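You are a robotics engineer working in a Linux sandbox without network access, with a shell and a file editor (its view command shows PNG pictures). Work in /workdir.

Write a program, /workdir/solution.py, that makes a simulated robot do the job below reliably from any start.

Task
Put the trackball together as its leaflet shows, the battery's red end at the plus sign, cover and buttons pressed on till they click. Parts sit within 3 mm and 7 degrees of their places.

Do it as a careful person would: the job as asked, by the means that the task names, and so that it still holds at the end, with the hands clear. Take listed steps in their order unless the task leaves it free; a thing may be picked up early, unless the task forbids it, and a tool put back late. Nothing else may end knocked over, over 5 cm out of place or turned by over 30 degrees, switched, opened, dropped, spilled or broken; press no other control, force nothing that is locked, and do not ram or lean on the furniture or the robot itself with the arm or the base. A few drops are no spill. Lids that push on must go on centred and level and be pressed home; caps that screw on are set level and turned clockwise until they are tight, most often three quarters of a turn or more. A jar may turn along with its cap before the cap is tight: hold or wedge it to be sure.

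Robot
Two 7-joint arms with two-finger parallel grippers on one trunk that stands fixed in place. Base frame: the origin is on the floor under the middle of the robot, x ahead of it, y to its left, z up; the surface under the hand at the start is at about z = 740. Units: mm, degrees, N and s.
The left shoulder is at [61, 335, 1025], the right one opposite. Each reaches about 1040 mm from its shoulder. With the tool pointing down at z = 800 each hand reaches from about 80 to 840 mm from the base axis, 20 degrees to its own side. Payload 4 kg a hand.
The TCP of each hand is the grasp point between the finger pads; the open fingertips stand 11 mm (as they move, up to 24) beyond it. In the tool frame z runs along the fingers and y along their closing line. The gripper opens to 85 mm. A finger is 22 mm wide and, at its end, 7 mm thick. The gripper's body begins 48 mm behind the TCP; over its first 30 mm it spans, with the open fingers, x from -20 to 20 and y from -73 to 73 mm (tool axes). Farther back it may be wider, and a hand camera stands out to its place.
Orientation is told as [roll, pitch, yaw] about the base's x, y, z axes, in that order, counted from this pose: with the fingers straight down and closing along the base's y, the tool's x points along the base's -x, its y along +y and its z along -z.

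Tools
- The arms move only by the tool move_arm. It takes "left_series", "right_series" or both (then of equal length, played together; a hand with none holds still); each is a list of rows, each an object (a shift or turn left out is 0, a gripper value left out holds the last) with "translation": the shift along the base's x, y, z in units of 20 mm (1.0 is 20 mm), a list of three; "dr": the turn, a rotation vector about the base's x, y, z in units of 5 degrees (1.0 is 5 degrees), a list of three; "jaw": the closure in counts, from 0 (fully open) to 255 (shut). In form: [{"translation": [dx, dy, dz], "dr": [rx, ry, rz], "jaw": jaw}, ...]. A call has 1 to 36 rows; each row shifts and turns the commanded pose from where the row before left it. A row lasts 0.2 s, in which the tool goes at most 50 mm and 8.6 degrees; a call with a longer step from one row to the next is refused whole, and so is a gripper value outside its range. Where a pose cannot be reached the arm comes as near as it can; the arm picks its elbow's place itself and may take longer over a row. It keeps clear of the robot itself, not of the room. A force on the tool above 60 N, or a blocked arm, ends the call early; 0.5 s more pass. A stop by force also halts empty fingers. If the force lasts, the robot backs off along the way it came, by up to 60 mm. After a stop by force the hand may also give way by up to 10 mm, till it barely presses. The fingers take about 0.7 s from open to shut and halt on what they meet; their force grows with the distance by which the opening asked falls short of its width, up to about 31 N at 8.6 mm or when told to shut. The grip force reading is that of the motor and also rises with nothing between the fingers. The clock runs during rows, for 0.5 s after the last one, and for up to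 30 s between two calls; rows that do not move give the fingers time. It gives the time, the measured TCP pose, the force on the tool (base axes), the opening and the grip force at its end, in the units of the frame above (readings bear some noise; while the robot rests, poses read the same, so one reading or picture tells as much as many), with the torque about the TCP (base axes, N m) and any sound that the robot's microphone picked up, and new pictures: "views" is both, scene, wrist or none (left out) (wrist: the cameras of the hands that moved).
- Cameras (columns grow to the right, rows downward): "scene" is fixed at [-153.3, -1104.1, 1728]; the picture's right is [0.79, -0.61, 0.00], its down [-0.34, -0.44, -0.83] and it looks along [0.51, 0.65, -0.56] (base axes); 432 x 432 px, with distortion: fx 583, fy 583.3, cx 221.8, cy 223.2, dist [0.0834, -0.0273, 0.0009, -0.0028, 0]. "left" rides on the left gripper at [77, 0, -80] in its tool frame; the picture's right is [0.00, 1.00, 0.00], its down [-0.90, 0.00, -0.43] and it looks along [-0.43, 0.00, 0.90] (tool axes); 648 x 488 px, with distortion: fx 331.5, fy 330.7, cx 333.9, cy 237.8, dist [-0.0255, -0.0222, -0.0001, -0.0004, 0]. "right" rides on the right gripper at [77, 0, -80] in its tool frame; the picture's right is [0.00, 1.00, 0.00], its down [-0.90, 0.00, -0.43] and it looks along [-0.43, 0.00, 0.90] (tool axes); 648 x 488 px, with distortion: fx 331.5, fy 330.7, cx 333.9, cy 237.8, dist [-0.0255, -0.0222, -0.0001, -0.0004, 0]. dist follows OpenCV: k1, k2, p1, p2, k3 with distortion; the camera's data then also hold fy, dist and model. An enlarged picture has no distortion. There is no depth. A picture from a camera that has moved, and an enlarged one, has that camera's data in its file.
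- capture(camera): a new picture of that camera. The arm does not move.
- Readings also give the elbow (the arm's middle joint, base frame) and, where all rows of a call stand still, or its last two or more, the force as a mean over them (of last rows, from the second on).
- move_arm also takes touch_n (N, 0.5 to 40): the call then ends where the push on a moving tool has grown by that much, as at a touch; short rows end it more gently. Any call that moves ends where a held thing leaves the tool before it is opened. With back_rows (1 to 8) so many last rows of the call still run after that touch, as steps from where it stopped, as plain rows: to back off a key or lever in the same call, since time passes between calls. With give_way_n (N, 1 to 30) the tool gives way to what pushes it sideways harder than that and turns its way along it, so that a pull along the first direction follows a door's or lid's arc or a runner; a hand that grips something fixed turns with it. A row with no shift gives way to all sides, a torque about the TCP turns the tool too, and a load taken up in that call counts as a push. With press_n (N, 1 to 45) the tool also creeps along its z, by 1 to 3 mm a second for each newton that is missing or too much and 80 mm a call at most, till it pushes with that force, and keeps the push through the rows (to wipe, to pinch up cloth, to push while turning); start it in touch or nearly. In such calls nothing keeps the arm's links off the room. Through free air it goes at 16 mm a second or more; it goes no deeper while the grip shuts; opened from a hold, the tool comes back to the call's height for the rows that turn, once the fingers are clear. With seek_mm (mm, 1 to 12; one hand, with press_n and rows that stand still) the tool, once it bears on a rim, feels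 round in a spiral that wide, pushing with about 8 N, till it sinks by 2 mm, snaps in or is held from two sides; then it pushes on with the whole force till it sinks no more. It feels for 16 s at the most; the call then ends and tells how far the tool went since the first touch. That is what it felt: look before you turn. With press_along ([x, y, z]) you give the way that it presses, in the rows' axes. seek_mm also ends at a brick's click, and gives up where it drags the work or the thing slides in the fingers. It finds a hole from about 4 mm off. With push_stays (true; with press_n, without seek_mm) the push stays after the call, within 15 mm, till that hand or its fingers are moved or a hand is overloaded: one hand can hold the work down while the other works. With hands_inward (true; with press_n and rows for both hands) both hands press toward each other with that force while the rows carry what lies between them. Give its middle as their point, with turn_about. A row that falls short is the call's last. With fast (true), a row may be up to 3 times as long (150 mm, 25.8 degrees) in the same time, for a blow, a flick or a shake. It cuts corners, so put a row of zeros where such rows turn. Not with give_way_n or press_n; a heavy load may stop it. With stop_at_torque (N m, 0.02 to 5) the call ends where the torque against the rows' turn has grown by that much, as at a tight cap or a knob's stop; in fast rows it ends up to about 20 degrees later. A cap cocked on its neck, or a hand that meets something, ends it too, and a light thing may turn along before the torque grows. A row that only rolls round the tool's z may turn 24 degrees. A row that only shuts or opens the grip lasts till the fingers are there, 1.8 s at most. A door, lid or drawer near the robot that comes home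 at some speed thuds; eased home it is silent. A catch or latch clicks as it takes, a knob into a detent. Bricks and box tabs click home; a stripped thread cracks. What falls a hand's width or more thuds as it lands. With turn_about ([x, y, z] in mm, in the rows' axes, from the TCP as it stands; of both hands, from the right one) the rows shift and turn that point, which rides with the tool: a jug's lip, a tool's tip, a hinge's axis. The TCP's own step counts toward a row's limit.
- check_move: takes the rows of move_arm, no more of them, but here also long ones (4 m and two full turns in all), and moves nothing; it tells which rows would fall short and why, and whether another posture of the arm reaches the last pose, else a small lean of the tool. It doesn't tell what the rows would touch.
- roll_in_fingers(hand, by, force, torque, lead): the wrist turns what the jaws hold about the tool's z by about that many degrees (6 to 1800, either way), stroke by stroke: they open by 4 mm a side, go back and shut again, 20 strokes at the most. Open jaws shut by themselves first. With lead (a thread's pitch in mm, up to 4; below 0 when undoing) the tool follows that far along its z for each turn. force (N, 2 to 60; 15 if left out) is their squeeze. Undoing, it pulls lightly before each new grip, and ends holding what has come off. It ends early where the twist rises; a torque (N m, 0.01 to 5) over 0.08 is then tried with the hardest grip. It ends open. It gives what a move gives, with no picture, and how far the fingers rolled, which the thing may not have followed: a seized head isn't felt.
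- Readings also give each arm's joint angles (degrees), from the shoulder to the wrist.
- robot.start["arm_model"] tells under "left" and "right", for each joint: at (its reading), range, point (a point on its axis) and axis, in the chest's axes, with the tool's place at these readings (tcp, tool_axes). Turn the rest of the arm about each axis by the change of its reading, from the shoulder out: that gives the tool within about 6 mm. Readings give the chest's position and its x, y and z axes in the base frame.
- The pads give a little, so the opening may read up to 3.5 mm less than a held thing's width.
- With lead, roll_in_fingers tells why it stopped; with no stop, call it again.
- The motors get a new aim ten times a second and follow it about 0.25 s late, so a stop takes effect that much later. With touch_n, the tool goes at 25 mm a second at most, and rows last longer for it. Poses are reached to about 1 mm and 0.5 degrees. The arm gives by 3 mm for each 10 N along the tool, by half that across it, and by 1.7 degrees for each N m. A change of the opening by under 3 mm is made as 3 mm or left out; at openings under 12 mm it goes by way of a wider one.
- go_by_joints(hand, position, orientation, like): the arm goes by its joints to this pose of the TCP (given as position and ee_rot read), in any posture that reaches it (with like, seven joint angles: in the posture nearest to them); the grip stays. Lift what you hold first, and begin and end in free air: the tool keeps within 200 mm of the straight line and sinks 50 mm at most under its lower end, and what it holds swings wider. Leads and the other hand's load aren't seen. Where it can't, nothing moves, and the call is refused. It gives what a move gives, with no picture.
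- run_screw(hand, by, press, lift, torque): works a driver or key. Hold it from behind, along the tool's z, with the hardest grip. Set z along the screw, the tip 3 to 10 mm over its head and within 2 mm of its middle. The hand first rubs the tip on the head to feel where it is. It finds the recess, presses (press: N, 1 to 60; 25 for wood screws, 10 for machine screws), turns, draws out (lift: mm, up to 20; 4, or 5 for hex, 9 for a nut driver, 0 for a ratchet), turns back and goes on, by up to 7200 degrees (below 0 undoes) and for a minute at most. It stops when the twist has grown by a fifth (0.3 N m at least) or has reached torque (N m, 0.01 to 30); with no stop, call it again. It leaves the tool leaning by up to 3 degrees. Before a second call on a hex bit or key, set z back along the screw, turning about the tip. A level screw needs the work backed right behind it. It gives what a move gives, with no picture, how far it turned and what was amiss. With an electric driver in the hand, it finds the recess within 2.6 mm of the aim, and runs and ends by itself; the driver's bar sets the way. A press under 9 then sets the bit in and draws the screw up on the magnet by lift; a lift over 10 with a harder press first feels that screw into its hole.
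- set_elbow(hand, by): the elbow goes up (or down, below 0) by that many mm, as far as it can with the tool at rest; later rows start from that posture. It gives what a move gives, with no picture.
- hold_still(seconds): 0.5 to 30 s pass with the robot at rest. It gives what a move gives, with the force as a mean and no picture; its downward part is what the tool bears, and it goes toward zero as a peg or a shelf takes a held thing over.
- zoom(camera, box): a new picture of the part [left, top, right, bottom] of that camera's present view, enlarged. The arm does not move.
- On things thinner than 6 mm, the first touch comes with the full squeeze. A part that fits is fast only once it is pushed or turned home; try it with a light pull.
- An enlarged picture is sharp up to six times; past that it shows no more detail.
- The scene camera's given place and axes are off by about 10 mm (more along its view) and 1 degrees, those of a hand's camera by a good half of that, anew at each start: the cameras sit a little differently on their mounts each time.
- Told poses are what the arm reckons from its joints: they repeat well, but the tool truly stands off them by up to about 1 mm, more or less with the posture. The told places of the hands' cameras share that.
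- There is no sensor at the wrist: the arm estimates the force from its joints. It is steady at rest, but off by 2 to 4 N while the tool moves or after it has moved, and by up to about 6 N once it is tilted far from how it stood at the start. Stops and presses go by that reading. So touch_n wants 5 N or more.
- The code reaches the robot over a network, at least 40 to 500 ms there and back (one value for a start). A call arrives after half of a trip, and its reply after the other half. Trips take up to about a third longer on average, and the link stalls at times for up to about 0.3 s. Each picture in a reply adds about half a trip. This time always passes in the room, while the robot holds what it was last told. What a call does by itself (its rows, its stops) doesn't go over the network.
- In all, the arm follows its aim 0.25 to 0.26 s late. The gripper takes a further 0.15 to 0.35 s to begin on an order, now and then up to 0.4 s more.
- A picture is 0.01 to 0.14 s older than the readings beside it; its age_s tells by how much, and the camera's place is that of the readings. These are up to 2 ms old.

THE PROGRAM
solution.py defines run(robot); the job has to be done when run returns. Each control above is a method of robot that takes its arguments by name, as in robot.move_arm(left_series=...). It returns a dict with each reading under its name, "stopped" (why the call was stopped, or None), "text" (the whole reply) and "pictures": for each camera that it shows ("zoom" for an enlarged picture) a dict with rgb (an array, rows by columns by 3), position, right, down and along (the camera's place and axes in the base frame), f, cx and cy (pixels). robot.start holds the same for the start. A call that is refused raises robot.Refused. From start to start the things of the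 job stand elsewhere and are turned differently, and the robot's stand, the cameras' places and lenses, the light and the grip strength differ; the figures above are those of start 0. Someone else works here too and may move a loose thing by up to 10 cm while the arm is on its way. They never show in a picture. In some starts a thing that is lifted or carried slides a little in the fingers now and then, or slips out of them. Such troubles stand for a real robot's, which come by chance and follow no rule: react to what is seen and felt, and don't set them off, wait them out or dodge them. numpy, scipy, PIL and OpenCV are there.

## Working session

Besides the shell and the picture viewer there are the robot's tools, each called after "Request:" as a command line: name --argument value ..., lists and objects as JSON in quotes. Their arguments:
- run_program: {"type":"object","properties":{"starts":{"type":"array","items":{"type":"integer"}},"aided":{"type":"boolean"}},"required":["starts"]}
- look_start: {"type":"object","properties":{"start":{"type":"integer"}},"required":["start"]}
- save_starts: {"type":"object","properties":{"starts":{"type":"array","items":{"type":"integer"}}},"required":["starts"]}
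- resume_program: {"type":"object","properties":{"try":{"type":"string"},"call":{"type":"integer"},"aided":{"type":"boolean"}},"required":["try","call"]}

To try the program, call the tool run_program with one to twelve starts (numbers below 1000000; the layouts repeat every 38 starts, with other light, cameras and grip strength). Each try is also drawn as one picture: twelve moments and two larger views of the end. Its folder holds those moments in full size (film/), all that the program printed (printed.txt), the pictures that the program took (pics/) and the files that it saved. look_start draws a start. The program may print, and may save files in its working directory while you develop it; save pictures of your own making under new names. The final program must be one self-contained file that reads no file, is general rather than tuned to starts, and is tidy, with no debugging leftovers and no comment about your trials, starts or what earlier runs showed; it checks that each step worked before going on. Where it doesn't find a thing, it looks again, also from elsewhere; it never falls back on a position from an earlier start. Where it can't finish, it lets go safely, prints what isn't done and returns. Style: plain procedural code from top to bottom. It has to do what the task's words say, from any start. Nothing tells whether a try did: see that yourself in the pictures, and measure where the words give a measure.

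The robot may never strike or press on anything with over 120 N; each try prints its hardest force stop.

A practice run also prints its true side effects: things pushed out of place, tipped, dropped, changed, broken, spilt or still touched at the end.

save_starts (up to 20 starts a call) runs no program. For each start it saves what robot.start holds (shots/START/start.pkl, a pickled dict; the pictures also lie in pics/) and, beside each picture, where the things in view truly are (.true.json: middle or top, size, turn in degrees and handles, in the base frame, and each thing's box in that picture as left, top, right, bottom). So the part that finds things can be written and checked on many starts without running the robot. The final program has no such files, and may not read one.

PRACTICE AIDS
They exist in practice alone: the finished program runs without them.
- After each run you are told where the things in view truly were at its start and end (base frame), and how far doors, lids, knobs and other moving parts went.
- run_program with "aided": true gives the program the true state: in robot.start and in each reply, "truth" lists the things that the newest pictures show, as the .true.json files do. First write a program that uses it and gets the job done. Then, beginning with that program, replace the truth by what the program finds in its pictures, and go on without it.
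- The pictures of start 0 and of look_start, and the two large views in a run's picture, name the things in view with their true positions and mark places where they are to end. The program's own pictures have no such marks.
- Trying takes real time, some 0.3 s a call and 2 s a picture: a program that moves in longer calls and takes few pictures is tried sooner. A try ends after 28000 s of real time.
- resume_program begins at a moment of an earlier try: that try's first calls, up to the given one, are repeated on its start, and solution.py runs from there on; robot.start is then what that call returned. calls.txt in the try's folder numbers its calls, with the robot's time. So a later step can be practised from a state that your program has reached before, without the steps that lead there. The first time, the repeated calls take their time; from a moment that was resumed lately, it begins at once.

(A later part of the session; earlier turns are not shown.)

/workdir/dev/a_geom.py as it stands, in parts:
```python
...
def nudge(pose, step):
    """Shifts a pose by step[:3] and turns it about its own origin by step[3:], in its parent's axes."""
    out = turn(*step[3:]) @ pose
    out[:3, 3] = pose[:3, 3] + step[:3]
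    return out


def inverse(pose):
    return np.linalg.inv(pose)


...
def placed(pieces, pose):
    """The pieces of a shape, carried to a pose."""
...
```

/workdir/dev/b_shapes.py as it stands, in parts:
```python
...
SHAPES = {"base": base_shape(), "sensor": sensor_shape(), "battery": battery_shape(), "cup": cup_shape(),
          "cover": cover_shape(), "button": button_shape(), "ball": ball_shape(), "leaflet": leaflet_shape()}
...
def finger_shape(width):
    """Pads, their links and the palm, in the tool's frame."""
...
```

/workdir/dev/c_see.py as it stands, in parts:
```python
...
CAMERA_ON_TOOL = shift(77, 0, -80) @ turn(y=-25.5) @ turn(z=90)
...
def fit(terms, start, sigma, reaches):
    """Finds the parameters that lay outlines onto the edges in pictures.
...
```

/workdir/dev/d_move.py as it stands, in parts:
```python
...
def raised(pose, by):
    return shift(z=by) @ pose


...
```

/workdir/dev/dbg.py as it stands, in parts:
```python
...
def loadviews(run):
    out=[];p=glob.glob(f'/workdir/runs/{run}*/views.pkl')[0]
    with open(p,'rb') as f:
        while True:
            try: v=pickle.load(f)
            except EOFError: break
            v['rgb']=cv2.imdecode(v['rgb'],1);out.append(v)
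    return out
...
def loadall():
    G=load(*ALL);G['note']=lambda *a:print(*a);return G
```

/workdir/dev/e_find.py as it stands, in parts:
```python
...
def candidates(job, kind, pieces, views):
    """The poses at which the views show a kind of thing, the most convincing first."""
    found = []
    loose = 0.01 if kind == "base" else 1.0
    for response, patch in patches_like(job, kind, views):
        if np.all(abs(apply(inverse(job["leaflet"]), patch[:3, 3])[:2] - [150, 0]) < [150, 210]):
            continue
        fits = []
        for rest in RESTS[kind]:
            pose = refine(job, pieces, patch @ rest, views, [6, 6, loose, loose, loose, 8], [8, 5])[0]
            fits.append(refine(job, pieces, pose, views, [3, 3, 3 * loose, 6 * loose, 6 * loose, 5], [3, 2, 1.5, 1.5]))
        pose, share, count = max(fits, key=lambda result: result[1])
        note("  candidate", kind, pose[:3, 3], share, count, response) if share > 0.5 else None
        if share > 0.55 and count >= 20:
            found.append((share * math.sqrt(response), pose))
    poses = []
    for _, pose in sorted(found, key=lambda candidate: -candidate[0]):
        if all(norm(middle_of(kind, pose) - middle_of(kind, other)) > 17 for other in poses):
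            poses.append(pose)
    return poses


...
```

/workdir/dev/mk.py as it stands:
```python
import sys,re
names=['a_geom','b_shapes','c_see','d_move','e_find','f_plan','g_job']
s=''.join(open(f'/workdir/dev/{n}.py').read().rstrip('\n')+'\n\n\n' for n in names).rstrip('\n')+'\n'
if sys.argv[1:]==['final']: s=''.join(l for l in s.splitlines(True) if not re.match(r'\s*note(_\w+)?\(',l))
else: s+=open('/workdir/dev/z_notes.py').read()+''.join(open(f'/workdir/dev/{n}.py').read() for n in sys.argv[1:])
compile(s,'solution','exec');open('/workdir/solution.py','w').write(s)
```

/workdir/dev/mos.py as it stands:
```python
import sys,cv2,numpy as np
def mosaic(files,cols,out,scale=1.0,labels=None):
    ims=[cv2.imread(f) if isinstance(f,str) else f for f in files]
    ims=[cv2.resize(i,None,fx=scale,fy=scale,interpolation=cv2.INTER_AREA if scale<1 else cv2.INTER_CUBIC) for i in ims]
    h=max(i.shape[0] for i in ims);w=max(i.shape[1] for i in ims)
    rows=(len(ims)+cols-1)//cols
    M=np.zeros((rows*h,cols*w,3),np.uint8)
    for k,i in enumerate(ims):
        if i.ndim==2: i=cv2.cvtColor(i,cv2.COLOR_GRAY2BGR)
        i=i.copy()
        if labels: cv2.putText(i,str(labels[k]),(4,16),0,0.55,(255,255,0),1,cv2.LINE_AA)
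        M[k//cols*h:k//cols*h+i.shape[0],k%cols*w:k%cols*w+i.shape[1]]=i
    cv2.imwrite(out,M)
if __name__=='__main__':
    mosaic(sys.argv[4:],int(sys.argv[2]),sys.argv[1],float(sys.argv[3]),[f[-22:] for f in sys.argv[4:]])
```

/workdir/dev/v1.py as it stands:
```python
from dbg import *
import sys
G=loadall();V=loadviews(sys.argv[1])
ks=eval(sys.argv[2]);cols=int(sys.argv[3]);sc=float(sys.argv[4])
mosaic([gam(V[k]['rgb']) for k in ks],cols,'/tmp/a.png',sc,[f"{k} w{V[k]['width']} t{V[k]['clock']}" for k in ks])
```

Request:
run_program --starts '[2]'

```text
start 2: the program crashed; ended at 26 s after 15 calls; force stops 0; side effects: none; picture: runs/012_start2/film.png
truly, at the start (base frame, mm): trackball base middle [625.0, 0.0, 754.0], turned -84.0 degrees; sensor board middle [575.0, 114.0, 745.0], turned -121.0 degrees; blue battery middle [647.0, 125.0, 751.0], turned -68.0 degrees; bearing cup middle [536.0, 205.0, 748.0], turned 121.0 degrees; trackball ball middle [681.0, -199.0, 762.0], turned 100.0 degrees; palm cover middle [529.0, -132.0, 752.0], turned -83.0 degrees; click button middle [614.0, -111.0, 758.0], turned -90.0 degrees; click button middle [614.0, -155.0, 758.0], turned -90.0 degrees; wax tin middle [551.0, 305.0, 758.0], turned -90.0 degrees; oil bottle middle [551.0, 378.0, 778.0], turned -90.0 degrees; card cradle middle [647.0, 125.0, 744.0], turned -68.0 degrees; green damper box middle [546.0, -335.0, 758.0], turned -93.0 degrees; red spring box middle [451.0, -335.0, 758.0], turned -85.0 degrees; polish bottle middle [551.0, 445.0, 793.0], turned -90.0 degrees; button holder middle [614.0, -133.0, 747.0], turned -90.0 degrees; yellow switch box middle [356.0, -335.0, 758.0], turned -98.0 degrees
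truly, at the end (base frame, mm): trackball base middle [625.0, 0.0, 754.0], turned -84.0 degrees; sensor board middle [575.0, 114.0, 745.0], turned -121.0 degrees; blue battery middle [647.0, 125.0, 751.0], turned -68.0 degrees; bearing cup middle [536.0, 205.0, 748.0], turned 121.0 degrees; trackball ball middle [681.0, -199.0, 762.0], turned 100.0 degrees; palm cover middle [529.0, -132.0, 752.0], turned -83.0 degrees; click button middle [614.0, -111.0, 758.0], turned -90.0 degrees; click button middle [614.0, -155.0, 758.0], turned -90.0 degrees; card cradle middle [647.0, 125.0, 744.0], turned -68.0 degrees; button holder middle [614.0, -133.0, 747.0], turned -90.0 degrees; trackball leaflet middle [834.0, 34.0, 873.0], turned -91.0 degrees; ball stand middle [681.0, -131.0, 744.0], turned -90.0 degrees; polish bottle middle [551.0, 445.0, 793.0], turned -90.0 degrees; oil bottle middle [551.0, 378.0, 778.0], turned -90.0 degrees; wax tin middle [551.0, 305.0, 758.0], turned -90.0 degrees; green damper box middle [546.0, -335.0, 758.0], turned -93.0 degrees
truly, parts that move: brown carton left bottom flap turns from 90 (shut) to 0 (open) degrees: 0 at the start, 0 to 0 on the way, 0 at the end; brown carton left wall turns from 90 (shut) to 0 (open) degrees: 2 at the start, 2 to 2 on the way, 2 at the end
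  26.0   candidate base [623.55   0.35 740.  ] 0.54 605 0.89
Traceback (most recent call last):
  File "solution.py", line 1210, in run
    survey(job)
    ~~~~~~^^^^^
  File "solution.py", line 1269, in survey
    scan(job, "left", raised(job["base"], 14)[:3, 3], 90, 190)
                      ~~~~~~^^^^^^^^^^^^^^^^^
  File "solution.py", line 438, in raised
    return shift(z=by) @ pose
           ~~~~~~~~~~~~^~~~~~
ValueError: matmul: Input operand 1 does not have enough dimensions (has 0, gufunc core with signature (n?,k),(k,m?)->(n?,m?) requires 1)
```

```bash
cd /workdir/dev && python3 - <<'EOF'
s=open('e_find.py').read()
s=s.replace("if share > 0.55 and count >= 20:","if share > (0.35 if kind == \"base\" else 0.55) and count >= 20:")
open('e_find.py','w').write(s)
EOF
python3 mk.py x_scan
```

```text
(no output)
```

Request:
run_program --starts '[2]'

```text
start 2: the program ran to its end; ended at 692 s after 458 calls; force stops 0; side effects: none; picture: runs/013_start2/film.png
truly, at the start (base frame, mm): trackball base middle [625.0, 0.0, 754.0], turned -84.0 degrees; sensor board middle [575.0, 114.0, 745.0], turned -121.0 degrees; blue battery middle [647.0, 125.0, 751.0], turned -68.0 degrees; bearing cup middle [536.0, 205.0, 748.0], turned 121.0 degrees; trackball ball middle [681.0, -199.0, 762.0], turned 100.0 degrees; palm cover middle [529.0, -132.0, 752.0], turned -83.0 degrees; click button middle [614.0, -111.0, 758.0], turned -90.0 degrees; click button middle [614.0, -155.0, 758.0], turned -90.0 degrees; wax tin middle [551.0, 305.0, 758.0], turned -90.0 degrees; oil bottle middle [551.0, 378.0, 778.0], turned -90.0 degrees; card cradle middle [647.0, 125.0, 744.0], turned -68.0 degrees; green damper box middle [546.0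, -335.0, 758.0], turned -93.0 degrees; red spring box middle [451.0, -335.0, 758.0], turned -85.0 degrees; polish bottle middle [551.0, 445.0, 793.0], turned -90.0 degrees; button holder middle [614.0, -133.0, 747.0], turned -90.0 degrees; yellow switch box middle [356.0, -335.0, 758.0], turned -98.0 degrees
truly, at the end (base frame, mm): trackball base middle [625.0, 0.0, 754.0], turned -84.0 degrees; sensor board middle [651.0, 3.0, 755.0], turned -84.0 degrees; bearing cup middle [651.0, 2.0, 769.0], turned -173.0 degrees; trackball ball middle [651.0, 2.0, 782.0], turned -76.0 degrees; palm cover middle [582.0, -4.0, 763.0], turned 96.0 degrees; click button middle [642.0, 49.0, 763.0], turned -84.0 degrees; click button middle [652.0, -44.0, 763.0], turned 96.0 degrees; teal keycap box middle [346.0, -445.0, 758.0], turned -86.0 degrees; purple cable box middle [441.0, -445.0, 758.0], turned -96.0 degrees; yellow switch box middle [356.0, -335.0, 758.0], turned -98.0 degrees; red spring box middle [451.0, -335.0, 758.0], turned -85.0 degrees; orange stabiliser box middle [536.0, -445.0, 758.0], turned -87.0 degrees; brown carton left bottom flap middle [341.0, -625.0, 748.0], turned to 0.0 degrees (shut 90.0, open 0.0); brown carton left wall middle [426.0, -625.0, 748.0], turned to 2.0 degrees (shut 90.0, open 0.0); green damper box middle [546.0, -335.0, 758.0], turned -93.0 degrees; brown carton left top flap middle [511.0, -625.0, 748.0], turned to 0.0 degrees (shut 90.0, open 0.0)
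truly, parts that move: brown carton left bottom flap turns from 90 (shut) to 0 (open) degrees: 0 at the start, 0 to 0 on the way, 0 at the end; brown carton left wall turns from 90 (shut) to 0 (open) degrees: 2 at the start, 2 to 2 on the way, 2 at the end; brown carton left top flap turns from 90 (shut) to 0 (open) degrees: 0 at the start, 0 to 0 on the way, 0 at the end
0.71 -2.35  0.67  0.31] 0.77 124
 563.2   pick at [ 613.77 -156.82  744.62] -0.22 open 66
 566.6   down [-0.72  0.68 -0.59 -0.03  0.26  0.34] None
 568.6   closed 51.80
 575.9   base [ 1.02 -1.57 -0.56  0.01  0.01 -0.38] 0.85 221
 575.9   held [ 0.48  0.33  0.07 -0.07  0.13  0.28] [72 56]
 578.0   hover miss [-0.53  0.04  0.43 -0.09  0.13  0.09]
 578.0   base [ 0.25 -0.08 -0.8  -0.   -0.08 -0.11] 0.86 199
 578.0   held [ 0.21  0.09 -0.22  0.01 -0.16 -0.13] [72 66]
 579.4   hover miss [ 0.03 -0.32 -0.05 -0.03 -0.04 -0.09]
 580.8     [move_arm v171] stopped in row 3 (right hand): the force on the tool changed by as much as was asked; the  {}
 580.8   placed [ 0.73  0.68  5.35 -0.03 -0.04 -0.09] None
 583.6   pressed [ 0.14  1.93 -3.17  0.39 -0.13  0.14] None
 587.2 PLAN button right 52 [89.54 -0.    0.  ] [95.72 -0.    0.  ] 0.10
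 593.3   track button 1 [-0.45 -0.31 -2.17 -0.07  0.48 -0.28] 1.00 76
 595.0   track button 1 [ 0.02 -1.2   0.84 -8.56 -0.23  0.03] 0.94 81
 595.0   track button 2 [-0.11 -0.7   0.44 -2.09  0.65  0.43] 0.70 124
 595.0   pick at [ 613.6  -113.03  744.  ] -0.57 open 66
 598.5   down [-0.03  0.02  0.13  0.    0.32 -0.23] None
 600.6   closed 51.80
 604.7   base [-1.01  0.48 -0.17 -0.01  0.    0.44] 0.60 200
 604.7   held [ 0.74  0.22 -0.07  0.    0.19  0.13] [69 65]
 607.0   hover miss [ 0.5  -0.04  0.1  -0.23  0.1  -0.33]
 607.0   base [ 0.18 -0.95 -0.75  0.01 -0.06 -0.99] 0.64 186
 607.0   held [ 0.08  0.01 -0.14  0.07 -0.1  -0.03] [71 65]
 608.3   hover miss [ 0.2   0.6  -0.58  0.08 -0.12  0.2 ]
 609.6   placed [-1.   -0.5  -1.18  0.03  0.38  0.2 ] None
 612.5   pressed [-0.03 -0.83 -3.19 -0.04 -0.11  0.38] None
 616.4 PLAN ball right 44 [90. -0.  0.] [-84.83  -0.     0.  ] 0.78
 619.9   track ball 1 [-0.27 -0.42  0.81  0.    0.    0.  ] 0.98 43
 621.6   track ball 1 [-0.11 -0.83  1.39  0.    0.    0.  ] 1.00 40
 621.6   track ball 2 [0.2  0.06 0.56 0.   0.   0.  ] 0.96 81
 621.6   pick at [ 680.67 -199.6   761.95] 0.00 open 58
 625.1   down [0.41 0.16 0.16 0.05 0.04 0.03] None
 627.3   closed 43.90
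 634.5   base [ 0.59  0.77 -0.41  0.03 -0.01  0.7 ] 0.92 266
 634.5   held [ 1.1   0.32  0.15  0.    0.04 -0.  ] [40 27]
 636.5   hover miss [-0.47 -0.63  0.05  0.16  0.08 -0.23]
 636.5   base [ 0.22  0.33 -0.59  0.02 -0.01  0.08] 0.80 242
 636.5   held [-0.81  0.05  0.02 -0.    0.01 -0.  ] [40 25]
 637.9   hover miss [ 0.08  0.78  0.87  0.14  0.1  -0.16]
 639.3   placed [ 1.08 -0.32  2.87 -0.14 -0.13  0.14] None
 684.1 SCAN all 189 202
```

```bash
cd /workdir && grep -v candidate runs/013_start2/printed.txt | cut -c1-260 | head -120
```

```text
  37.0 calibrate right [-1.57  2.33  2.86  0.19 -0.77  0.31  1.33  0.01  0.66] [0.63 0.82 1.   1.   0.99 0.94 0.88]
  55.9 calibrate left [-0.83  4.76 -6.52 -0.23  0.35 -0.67  0.38  1.07  0.75] [0.97 1.   1.   0.99 0.98 0.92 0.92]
  55.9 base [624.47   1.08 740.  ] -83.69 leaflet [738.  26.] v14
  55.9    sensor [574.28 114.34 739.7 ] 58.12 up [-0.  0.  1.]
  55.9    battery [646.61 125.37 747.  ] -66.36 up [-0. -0.  1.]
  55.9    cup [534.51 206.18 740.  ] 0.01 up [-0.  0.  1.]
  55.9    cover [ 528.52 -131.84  740.  ] 97.32 up [0. 0. 1.]
  55.9    button [ 614.   -110.92  744.89] -0.46 up [-0.  0.  1.]
  55.9    button [ 613.77 -155.21  744.89] -0.57 up [-0. -0.  1.]
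  55.9    ball [ 681.05 -199.31  761.95] 0.00 up [0. 0. 1.]
 100.1 SCAN ball 14 27
 145.8 SCAN button 27 43
 195.1 SCAN cover 43 60
 244.5 SCAN button 60 77
 249.4   MISS right [-183.51 -315.41   46.4    15.97  -30.42 -154.54] None [  40.3   36.6   14.9   68.5   15.5   81.2 -108.2]
 293.9 SCAN sensor 77 94
 334.8 SCAN battery 94 107
 383.2 SCAN cup 107 124
 391.4   MISS left [ 10.23 -62.74 -40.35  15.43  -7.92 -94.76] None [ 44.5  52.9  30.6  60.1 -17.3  78.7  50.9]
 394.7   MISS left [ 41.68 -47.2  -29.25  -7.78   4.9  -84.46] None [ 59.7  74.1  92.8  61.7 -68.7 100.7  85.6]
 395.6   MISS left [ 24.67 -83.34 -40.15  16.66  -3.15 -39.47] None [ 59.7  74.1  92.8  61.7 -68.7 100.7  85.6]
 413.7   MISS left [-24.72  -6.07  -5.31   4.35 -15.77   0.12] None [ 59.5  76.6  91.7  60.7 -78.   92.5 -12.4]
 419.6 SCAN base 124 133
 419.6 PLAN sensor right 24 [-121.88   10.     -0.  ] [-83.69   9.99  -0.01] 2.04
 437.7   track sensor 1 [ 1.24 -0.45 -0.51  0.1   0.5   0.44] 0.95 138
 439.4   track sensor 1 [-0.27 -0.39 -1.76 -0.13 -0.03 -0.03] 0.94 137
 439.4   track sensor 2 [-0.17 -0.23 -0.76  0.1   0.1  -0.01] 0.96 278
 439.4   pick at [575.57 113.88 739.7 ] 58.56 open 38
 442.9   down [ 0.15 -0.24  0.17  0.06  0.07  0.37] None
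 444.5   closed 24.10
 448.1   base [ 0.36 -0.27  0.09 -0.02 -0.   -0.25] 0.99 99
 448.1   held [-0.13  0.45  0.58 -0.13  0.69 -0.27] [105  99]
 450.3   hover miss [-0.24  1.02  0.61 -0.21 -0.18  0.13]
 450.3   base [-0.01 -0.03  0.08 -0.02 -0.01  0.05] 1.00 80
 450.3   held [-0.23 -0.02  0.26 -0.1  -0.19 -0.03] [105  94]
 451.6   hover miss [ 0.11 -0.93 -0.88 -0.23 -0.06  0.1 ]
 453.0     [move_arm v139] stopped in row 3 (right hand): the force on the tool changed by as much as was asked; the  {}
 453.0   placed [ 0.31 -0.53  4.02  0.29 -0.2   0.06] None
 456.0 PLAN battery left 14 [-66.36   0.     0.  ] [-83.88  -0.     0.  ] 0.00
 471.0   track battery 1 [-0.11  0.35  3.5   1.35  0.57 -1.76] 0.98 85
 472.8   track battery 1 [-0.29  0.66  0.61  2.45  1.    0.33] 0.93 93
 472.8   track battery 2 [ 0.42 -1.   -1.61  1.29  0.53 -0.27] 0.95 177
 472.8   pick at [646.54 125.71 750.17] -67.89 open 28
 476.2   down [ 0.01  0.58  0.58 -0.34  0.01  0.05] None
 478.3   closed 14.00
 481.8   base [-0.76  0.68 -0.05 -0.    0.01  0.13] 0.87 159
 481.8   held [ 0.04 -0.01 -0.19  0.    1.02  0.08] [59 56]
 483.7   hover miss [ 0.74  0.36 -0.13 -0.01  0.   -0.05]
 483.7   base [0.14 0.03 0.12 0.01 0.   0.03] 0.84 153
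 483.7   held [ 0.07  0.1  -0.16  0.01 -0.01 -0.13] [60 53]
 485.1   hover miss [ 0.02  0.55 -0.17  0.07 -0.06 -0.19]
 486.8   placed [-0.38 -0.45 -0.87  0.27 -0.04  0.31] None
 490.3 PLAN cup left 52 [-149.99    0.     -0.  ] [-83.72  -0.    -0.  ] 0.00
 493.9   track cup 1 [ 0.24  0.41 -0.64  0.24  0.51  0.  ] 0.92 77
 495.6   track cup 1 [-0.71 -0.46 -1.1   0.74  0.84  0.  ] 0.81 68
 495.6   track cup 2 [-0.02  0.05 -0.14 -0.2  -0.1   0.01] 0.84 141
 495.6   pick at [534.88 206.5  740.  ] 0.03 open 66
 499.2   down [-0.08  0.41  0.32 -0.29  0.14  0.24] None
 501.3   closed 51.80
 505.7   base [-0.48 -0.04  0.12  0.01  0.   -0.1 ] 0.93 196
 505.7   held [-1.48  0.12 -0.33 -0.11 -3.34 -0.01] [80 29]
 507.8   hover miss [-0.58 -0.1   0.12 -0.13 -0.37  0.18]
 507.8   base [-0.03 -0.    0.04 -0.01 -0.    0.03] 0.92 148
 507.8   held [ 1.57 -0.15  0.52  0.05  3.75  0.  ] [80 52]
 509.3   hover miss [ 0.5   0.2   0.98 -0.16  0.32  0.22]
 510.5   placed [ 0.8  -0.3   0.48  0.02 -0.36 -0.27] None
 514.1 PLAN cover left 38 [97.32 -0.    0.  ] [-83.79  -0.     0.  ] 0.34
 520.5   track cover 1 [-0.32  1.42 -3.25  0.72  0.9   0.26] 1.00 92
 522.2   track cover 1 [-0.54  0.54 -2.78  1.37  0.38  0.12] 0.89 81
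 522.2   track cover 2 [-0.84  1.36 -3.09  2.11  1.48  0.11] 0.95 173
 522.2   pick at [ 528.78 -131.45  740.  ] 97.60 open 52
 525.7   down [-0.28  0.13  0.68  0.08  0.11  0.21] None
 527.3   closed 38.20
 534.2   base [ 0.25 -0.03  0.12  0.02 -0.01 -0.02] 0.85 138
 534.2   held [-0.8   0.36  1.11  0.02 -1.37 -1.02] [80 76]
 536.1   hover miss [-0.34  0.57 -0.1   0.15 -0.22 -0.3 ]
 536.1   base [ 0.34  0.13  0.22  0.02 -0.02  0.03] 0.89 126
 536.1   held [-0.29  0.04  0.36 -0.32 -0.56 -0.  ] [76 73]
 537.5   hover miss [ 0.36 -0.22 -0.53  0.1   0.02 -0.15]
 539.1   placed [ 0.16 -0.02  0.57 -0.31  0.08  0.05] None
 542.0     [move_arm v164]  {'heard': 'snap'}
 542.0   pressed [ 0.08  0.63 -1.71 -0.55 -0.32  0.1 ] snap
 545.6 PLAN button right 52 [89.43  0.    0.  ] [-83.79  -0.     0.  ] 0.06
 561.5   track button 1 [ 0.1  -0.37 -1.71 -0.79  0.32  0.4 ] 1.00 76
 563.2   track button 1 [-0.06 -0.66  0.73 -6.79 -0.44 -0.26] 0.94 81
 563.2   track button 2 [-0.14 -0.95  0.71 -2.35  0.67  0.31] 0.77 124
 563.2   pick at [ 613.77 -156.82  744.62] -0.22 open 66
 566.6   down [-0.72  0.68 -0.59 -0.03  0.26  0.34] None
 568.6   closed 51.80
 575.9   base [ 1.02 -1.57 -0.56  0.01  0.01 -0.38] 0.85 221
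 575.9   held [ 0.48  0.33  0.07 -0.07  0.13  0.28] [72 56]
 578.0   hover miss [-0.53  0.04  0.43 -0.09  0.13  0.09]
 578.0   base [ 0.25 -0.08 -0.8  -0.   -0.08 -0.11] 0.86 199
 578.0   held [ 0.21  0.09 -0.22  0.01 -0.16 -0.13] [72 66]
 579.4   hover miss [ 0.03 -0.32 -0.05 -0.03 -0.04 -0.09]
 580.8     [move_arm v171] stopped in row 3 (right hand): the force on the tool changed by as much as was asked; the  {}
 580.8   placed [ 0.73  0.68  5.35 -0.03 -0.04 -0.09] None
 583.6   pressed [ 0.14  1.93 -3.17  0.39 -0.13  0.14] None
 587.2 PLAN button right 52 [89.54 -0.    0.  ] [95.72 -0.    0.  ] 0.10
 593.3   track button 1 [-0.45 -0.31 -2.17 -0.07  0.48 -0.28] 1.00 76
 595.0   track button 1 [ 0.02 -1.2   0.84 -8.56 -0.23  0.03] 0.94 81
 595.0   track button 2 [-0.11 -0.7   0.44 -2.09  0.65  0.43] 0.70 124
 595.0   pick at [ 613.6  -113.03  744.  ] -0.57 open 66
 598.5   down [-0.03  0.02  0.13  0.    0.32 -0.23] None
 600.6   closed 51.80
 604.7   base [-1.01  0.48 -0.17 -0.01  0.    0.44] 0.60 200
 604.7   held [ 0.74  0.22 -0.07  0.    0.19  0.13] [69 65]
 607.0   hover miss [ 0.5  -0.04  0.1  -0.23  0.1  -0.33]
 607.0   base [ 0.18 -0.95 -0.75  0.01 -0.06 -0.99] 0.64 186
 607.0   held [ 0.08  0.01 -0.14  0.07 -0.1  -0.03] [71 65]
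 608.3   hover miss [ 0.2   0.6  -0.58  0.08 -0.12  0.2 ]
 609.6   placed [-1.   -0.5  -1.18  0.03  0.38  0.2 ] None
 612.5   pressed [-0.03 -0.83 -3.19 -0.04 -0.11  0.38] None
 616.4 PLAN ball right 44 [90. -0.  0.] [-84.83  -0.     0.  ] 0.78
 619.9   track ball 1 [-0.27 -0.42  0.81  0.    0.    0.  ] 0.98 43
 621.6   track ball 1 [-0.11 -0.83  1.39  0.    0.    0.  ] 1.00 40
 621.6   track ball 2 [0.2  0.06 0.56 0.   0.   0.  ] 0.96 81
 621.6   pick at [ 680.67 -199.6   761.95] 0.00 open 58
 625.1   down [0.41 0.16 0.16 0.05 0.04 0.03] None
 627.3   closed 43.90
```

View /workdir/runs/013_start2/film.png

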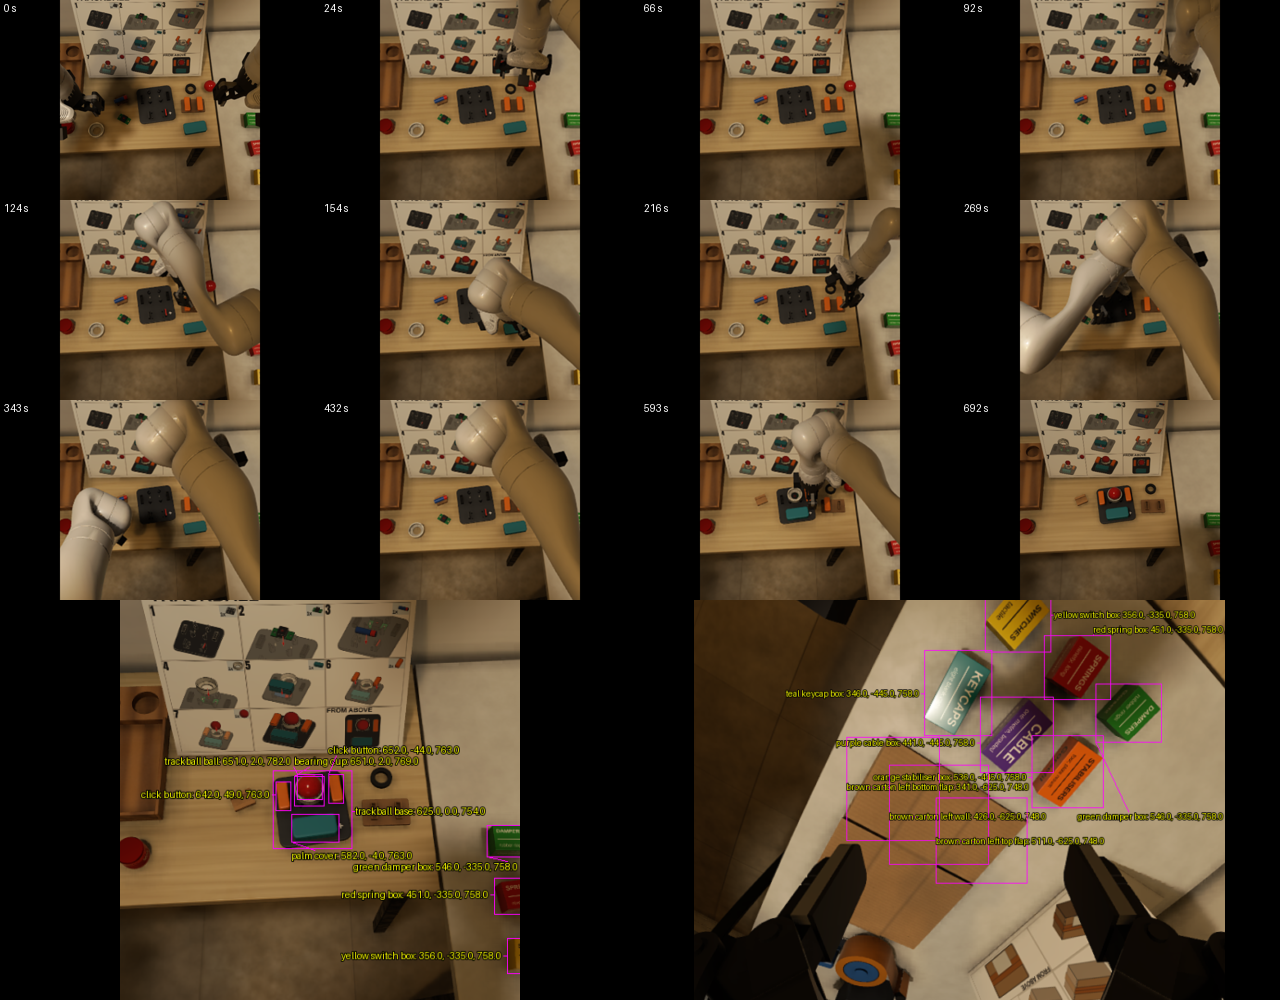

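```bash
cd /workdir && grep -n "heard\|pressed\|placed\|ft_force" runs/011_start2/printed.txt | cut -c1-200 | head -60; sed -n '/315.1   pressed/,+22p' runs/011_start2/printed.txt | cut -c1-250; grep -c heard runs/013_start2/printed.txt; ls runs/013_start2
```

```text
110: 217.8   placed [ 0.18  0.44  2.27 -0.15  0.16  0.04] clock: 217.8
113:left_ft_force: [-0.4, 0.3, 0.5]
121:right_ft_force: [1.7, 2.2, 0.1]
144: 241.0   placed [ 0.82 -0.11  1.82  0.12 -0.08  0.  ] clock: 241.0
147:left_ft_force: [-2.0, 1.3, 4.9]
155:right_ft_force: [3.0, 1.5, 2.6]
178: 269.7   placed [-0.15  0.55  3.03 -0.09 -0.04 -0.02] clock: 269.7
181:left_ft_force: [-2.1, 2.6, -0.3]
189:right_ft_force: [1.2, 1.6, 1.2]
199: 272.6   pressed [-0.44  0.61  1.49 -0.52 -0.29  0.19] clock: 272.6
202:left_ft_force: [-13.6, 12.0, 32.0]
211:right_ft_force: [1.4, 1.5, 1.5]
221:heard: snap
235: 312.2   placed [ 0.51 -0.38  1.02  0.36 -0.52 -0.17] clock: 312.2
238:left_ft_force: [0.0, 0.3, -1.7]
246:right_ft_force: [0.3, -1.2, 4.0]
255: 315.1   pressed [ 0.77 -0.25  0.1   0.21 -0.52 -0.12] clock: 315.1
258:left_ft_force: [0.1, 0.2, -1.7]
267:right_ft_force: [-9.3, -5.7, 32.0]
277:heard: snap
292: 341.4   placed [ 0.25  0.18  1.3   0.14 -0.26  0.23] clock: 341.4
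295:left_ft_force: [-0.2, 0.8, -1.7]
303:right_ft_force: [-0.3, 1.4, 1.9]
313: 344.3   pressed [ 0.76  0.25 -0.08  0.13 -0.4   0.22] clock: 344.3
316:left_ft_force: [-0.1, 0.7, -1.7]
325:right_ft_force: [-12.6, -7.1, 30.8]
335:heard: snap
 315.1   pressed [ 0.77 -0.25  0.1   0.21 -0.52 -0.12] clock: 315.1
left_position: [380.1, 469.9, 1050.3]
left_ee_rot: [-0.1, -0.2, 54.7]
left_ft_force: [0.1, 0.2, -1.7]
left_mean force: [0.06, 0.2, -1.81]
left_wrist_torque: [-0.3, 0.06, 0.07]
left_grip_width: 85.3
left_grip_force: 0.0
left_joint angles: [-52.0, 8.3, -32.5, 98.3, 4.7, 74.6, 143.9]
left_elbow: [89.7, 379.1, 1442.0]
right_position: [651.8, -43.2, 780.5]
right_ee_rot: [0.4, -8.4, -84.4]
right_ft_force: [-9.3, -5.7, 32.0]
right_mean force: [-7.71, -5.02, 27.29]
right_wrist_torque: [-0.23, 0.79, -0.03]
right_grip_width: 51.8
right_grip_force: 44.1
right_joint angles: [23.3, 66.5, -18.6, 46.2, 25.8, 73.7, 55.8]
right_elbow: [416.0, -183.1, 1194.9]
right joints allow a turn about the tool's z of: [260.0, -130.0]
chest position: [-0.9, -0.2, 1024.7]
chest axes: [[1.0, 0.0, 0.0009], [0.0, 1.0, 0.0001], [-0.0009, -0.0001, 1.0]]
heard: snap
1
calls.txt
film
film.png
pics
printed.txt
solution.py
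views.pkl
```

```bash
cd /workdir/dev && python3 v1.py 013 "range(124,133)" 3 0.9; grep -n "" ../runs/013_start2/calls.txt | sed -n 385,425p | tr '\n' ';'
```

```text
385:385 580.9 s capture;386:386 583.6 s move_arm;387:387 585.8 s move_arm;388:388 587.2 s move_arm;389:389 587.3 s capture;390:390 593.3 s move_arm;391:391 593.5 s zoom;392:392 595.0 s move_arm;393:393 595.2 s zoom;394:394 597.0 s move_arm;395:395 598.5 s move_arm;396:396 600.6 s move_arm;397:397 602.3 s move_arm;398:398 604.7 s move_arm;399:399 604.9 s capture;400:400 605.1 s zoom;401:401 607.0 s move_arm;402:402 607.1 s capture;403:403 607.4 s zoom;404:404 608.3 s move_arm;405:405 609.6 s move_arm;406:406 609.8 s capture;407:407 612.5 s move_arm;408:408 614.9 s move_arm;409:409 616.4 s move_arm;410:410 616.5 s capture;411:411 619.9 s move_arm;412:412 620.0 s zoom;413:413 621.6 s move_arm;414:414 621.8 s zoom;415:415 623.7 s move_arm;416:416 625.1 s move_arm;417:417 627.3 s move_arm;418:418 628.7 s move_arm;419:419 634.5 s move_arm;420:420 634.6 s capture;421:421 634.9 s zoom;422:422 636.5 s move_arm;423:423 636.6 s capture;424:424 636.9 s zoom;425:425 637.9 s move_arm;
```

View /tmp/a.png

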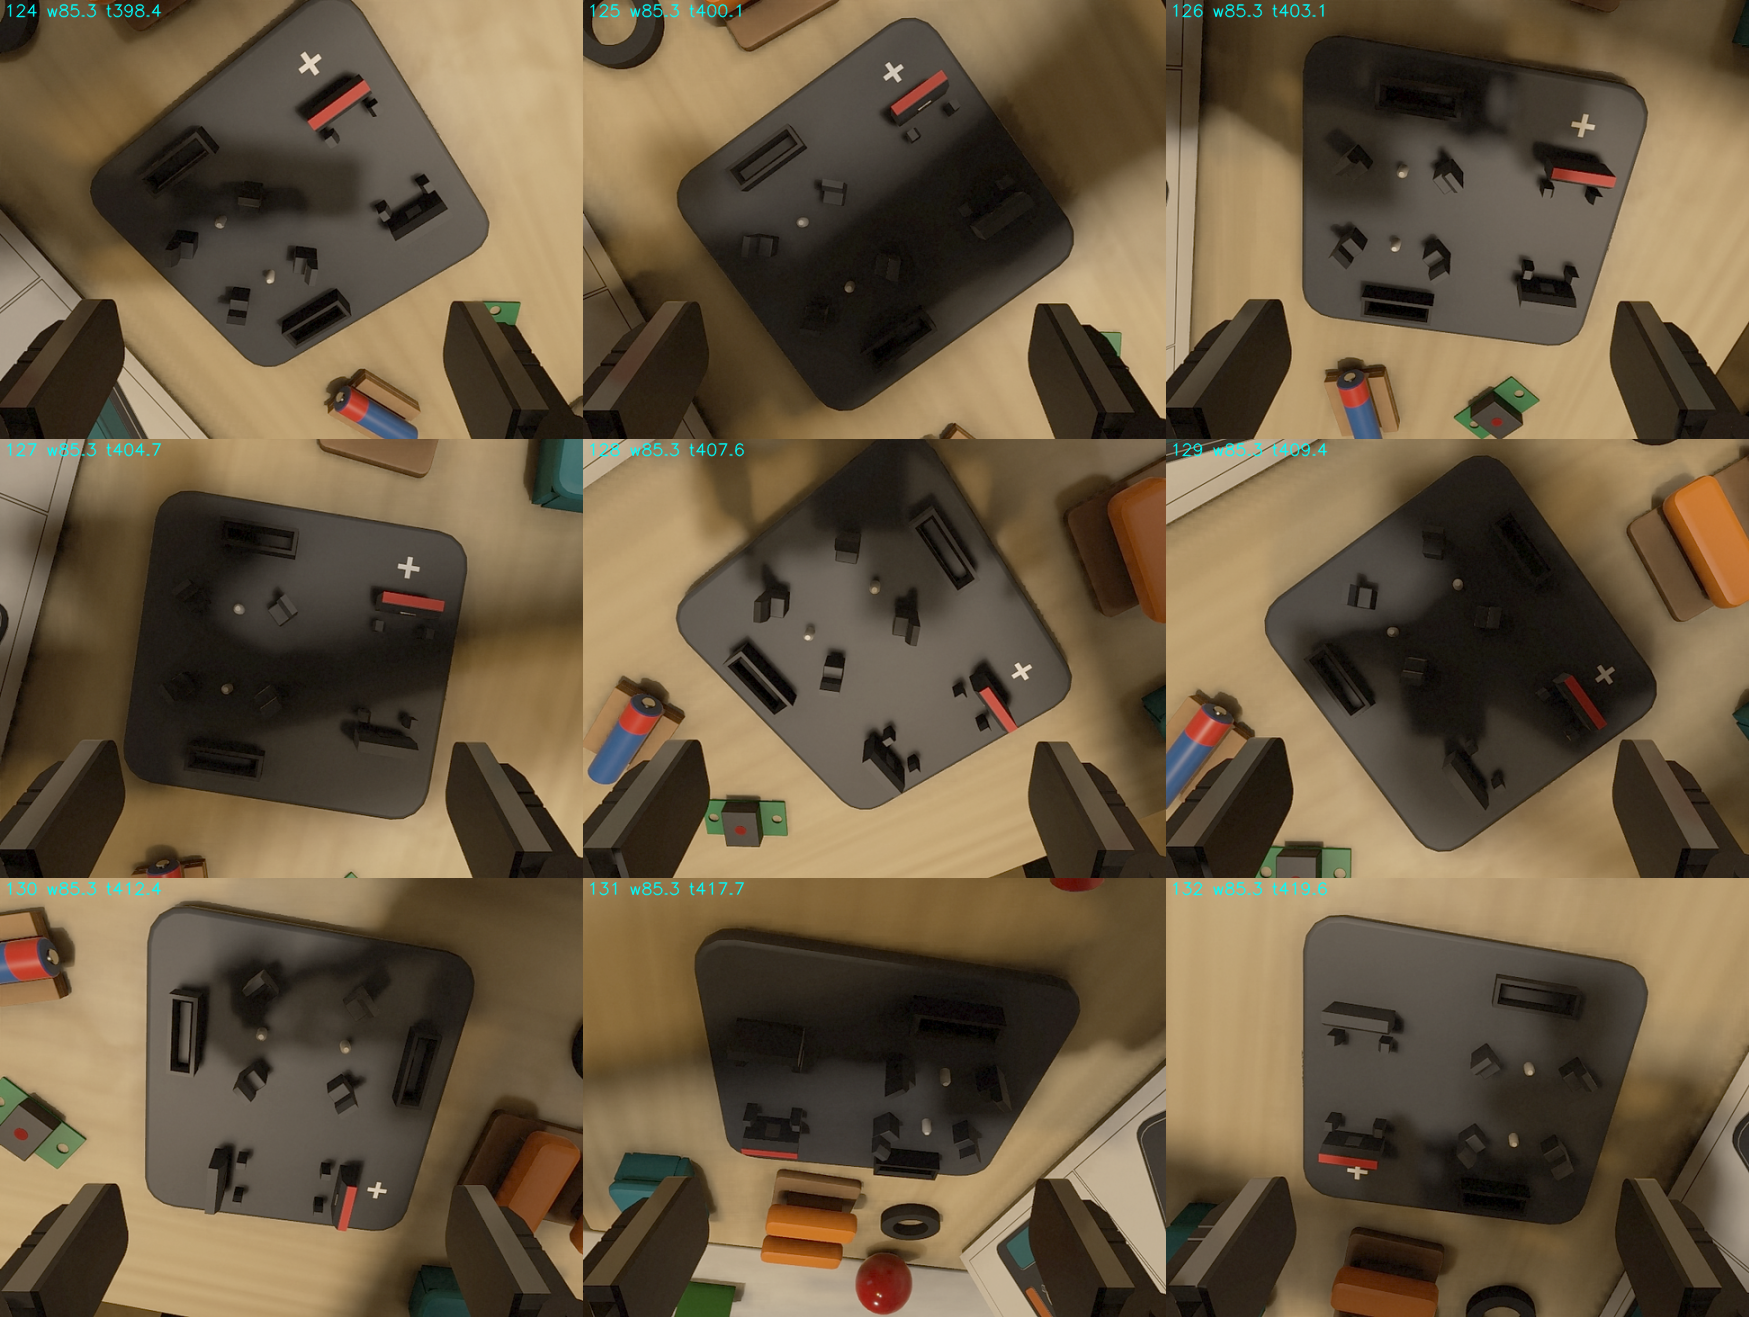

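```bash
cd /workdir/dev && cat > v3.py <<'EOF'
from dbg import *
G=loadall();V=loadviews('013')
globals().update({k:G[k] for k in G if not k.startswith('__')})
v0=V[14];L={ (p['kind']):p['pose'] for p in v0['loose']}
L['battery']=raised(L['battery'],3)
base=v0['base'];B=SHAPES['base']
plate,plus,red=B[0],B[1],B[2];pins=[p for p in B if p['tone']=='light' and 'planes' in p];rest=[p for p in B if p['tone'] is None]
def run(hand,groups):
    terms=[];n=6;names=[];sig=[5,5,5,1,1,1]
    for name,pieces,pose,ks,s in groups:
        for k in ks:
            v=V[k]
            if v['hand']!=hand: continue
            terms.append((v,pieces,lambda p,v=v,n=n,pose=pose:(v['tool']@nudge(CAMERA_ON_TOOL,p[:6]),nudge(pose,p[n:n+6])),placed(finger_shape(85),v['tool'])))
        names.append((name,n,pose));n+=6;sig+=s
    p,cov,c=fit(terms,np.r_[v0['mounts'][hand],np.zeros(n-6)],sig,[4,3,2,1.5,1,1,1])
    print(hand,p[:6],'was',v0['mounts'][hand],np.sqrt(np.diag(cov))[:6],c[:,1].sum()/c[:,0].sum())
    for name,n,pose in names: print(name,nudge(pose,p[n:n+6])[:3,3],p[n:n+6],'in base',(inverse(base)@nudge(pose,p[n:n+6]))[:3,3])
    return p
f=[5,5,5,.01,.01,3]
bk=list(range(0,14))+list(range(124,133))
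run('left',[('sensor',SHAPES['sensor'],L['sensor'],range(77,94),f),('battery',SHAPES['battery'],L['battery'],range(94,107),f),('cup',SHAPES['cup'],L['cup'],range(107,124),f),
 ('plate',[plate],base,bk,f),('plus',[plus],base,bk,f[:5]+[.01]),('red',[red],base,bk,f[:5]+[.01]),('pins',pins,base,bk,f)])
bt=[p['pose'] for p in v0['loose'] if p['kind']=='button']
run('right',[('ball',SHAPES['ball'],L['ball'],range(14,27),f),('b1',SHAPES['button'],bt[1],range(27,43),f),('cover',SHAPES['cover'],L['cover'],range(43,60),f),('b2',SHAPES['button'],bt[0],range(60,77),f),
 ('plate',[plate],base,bk,f),('plus',[plus],base,bk,f[:5]+[.01]),('red',[red],base,bk,f[:5]+[.01]),('pins',pins,base,bk,f)])
EOF
python3 v3.py
```

```text
left [-0.56  5.13 -8.33 -0.11  0.33 -0.63] was [-0.83  4.76 -6.52 -0.23  0.35 -0.67] [0.1  0.07 0.08 0.02 0.03 0.03] 0.8607671764991502
sensor [574.14 114.4  740.18] [-0.13  0.07  0.48  0.    0.    0.54] in base [-118.17  -37.56    0.19]
battery [646.62 125.3  751.69] [ 0.01 -0.07  1.69 -0.    0.   -1.3 ] in base [-121.03   35.68   11.7 ]
cup [534.67 205.87 741.26] [ 0.16 -0.31  1.26  0.   -0.   -0.02] in base [-213.43  -66.74    1.28]
plate [624.05   0.9  742.5 ] [-0.42 -0.17  2.5   0.    0.   -0.03] in base [ 0.13 -0.43  2.5 ]
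plus [624.     1.11 742.51] [-0.47  0.04  2.5  -0.    0.   -0.  ] in base [-0.09 -0.47  2.5 ]
red [623.99   1.02 742.53] [-0.48 -0.06  2.53  0.   -0.   -0.  ] in base [ 0.   -0.48  2.53]
pins [624.07   0.94 742.65] [-0.4  -0.13  2.65  0.   -0.   -0.19] in base [ 0.09 -0.41  2.65]
right [-0.82  1.51 -0.13  0.06 -0.88  0.18] was [-1.57  2.33  2.86  0.19 -0.77  0.31] [0.12 0.08 0.09 0.02 0.04 0.03] 0.8353474320241692
ball [ 680.69 -199.21  763.8 ] [-0.37  0.1   1.85  0.   -0.    0.14] in base [205.26  33.85  23.77]
b1 [ 614.12 -155.16  747.31] [ 0.35  0.06  2.42  0.   -0.    0.44] in base [154.15 -27.46   7.29]
cover [ 528.82 -131.63  740.49] [0.29 0.21 0.48 0.   0.   0.16] in base [ 121.39 -109.67    0.45]
b2 [ 614.46 -111.09  747.37] [ 0.47 -0.17  2.48 -0.    0.    0.26] in base [110.39 -22.28   7.34]
plate [624.83   0.44 742.94] [ 0.36 -0.64  2.94 -0.   -0.   -0.08] in base [0.67 0.29 2.94]
plus [624.72   0.67 743.39] [ 0.25 -0.41  3.38 -0.    0.   -0.  ] in base [0.43 0.21 3.38]
red [624.49   0.77 743.29] [ 0.01 -0.31  3.28 -0.    0.    0.  ] in base [ 0.31 -0.02  3.28]
pins [624.73   0.56 743.14] [ 0.26 -0.52  3.13 -0.   -0.   -0.29] in base [0.55 0.2  3.13]
```

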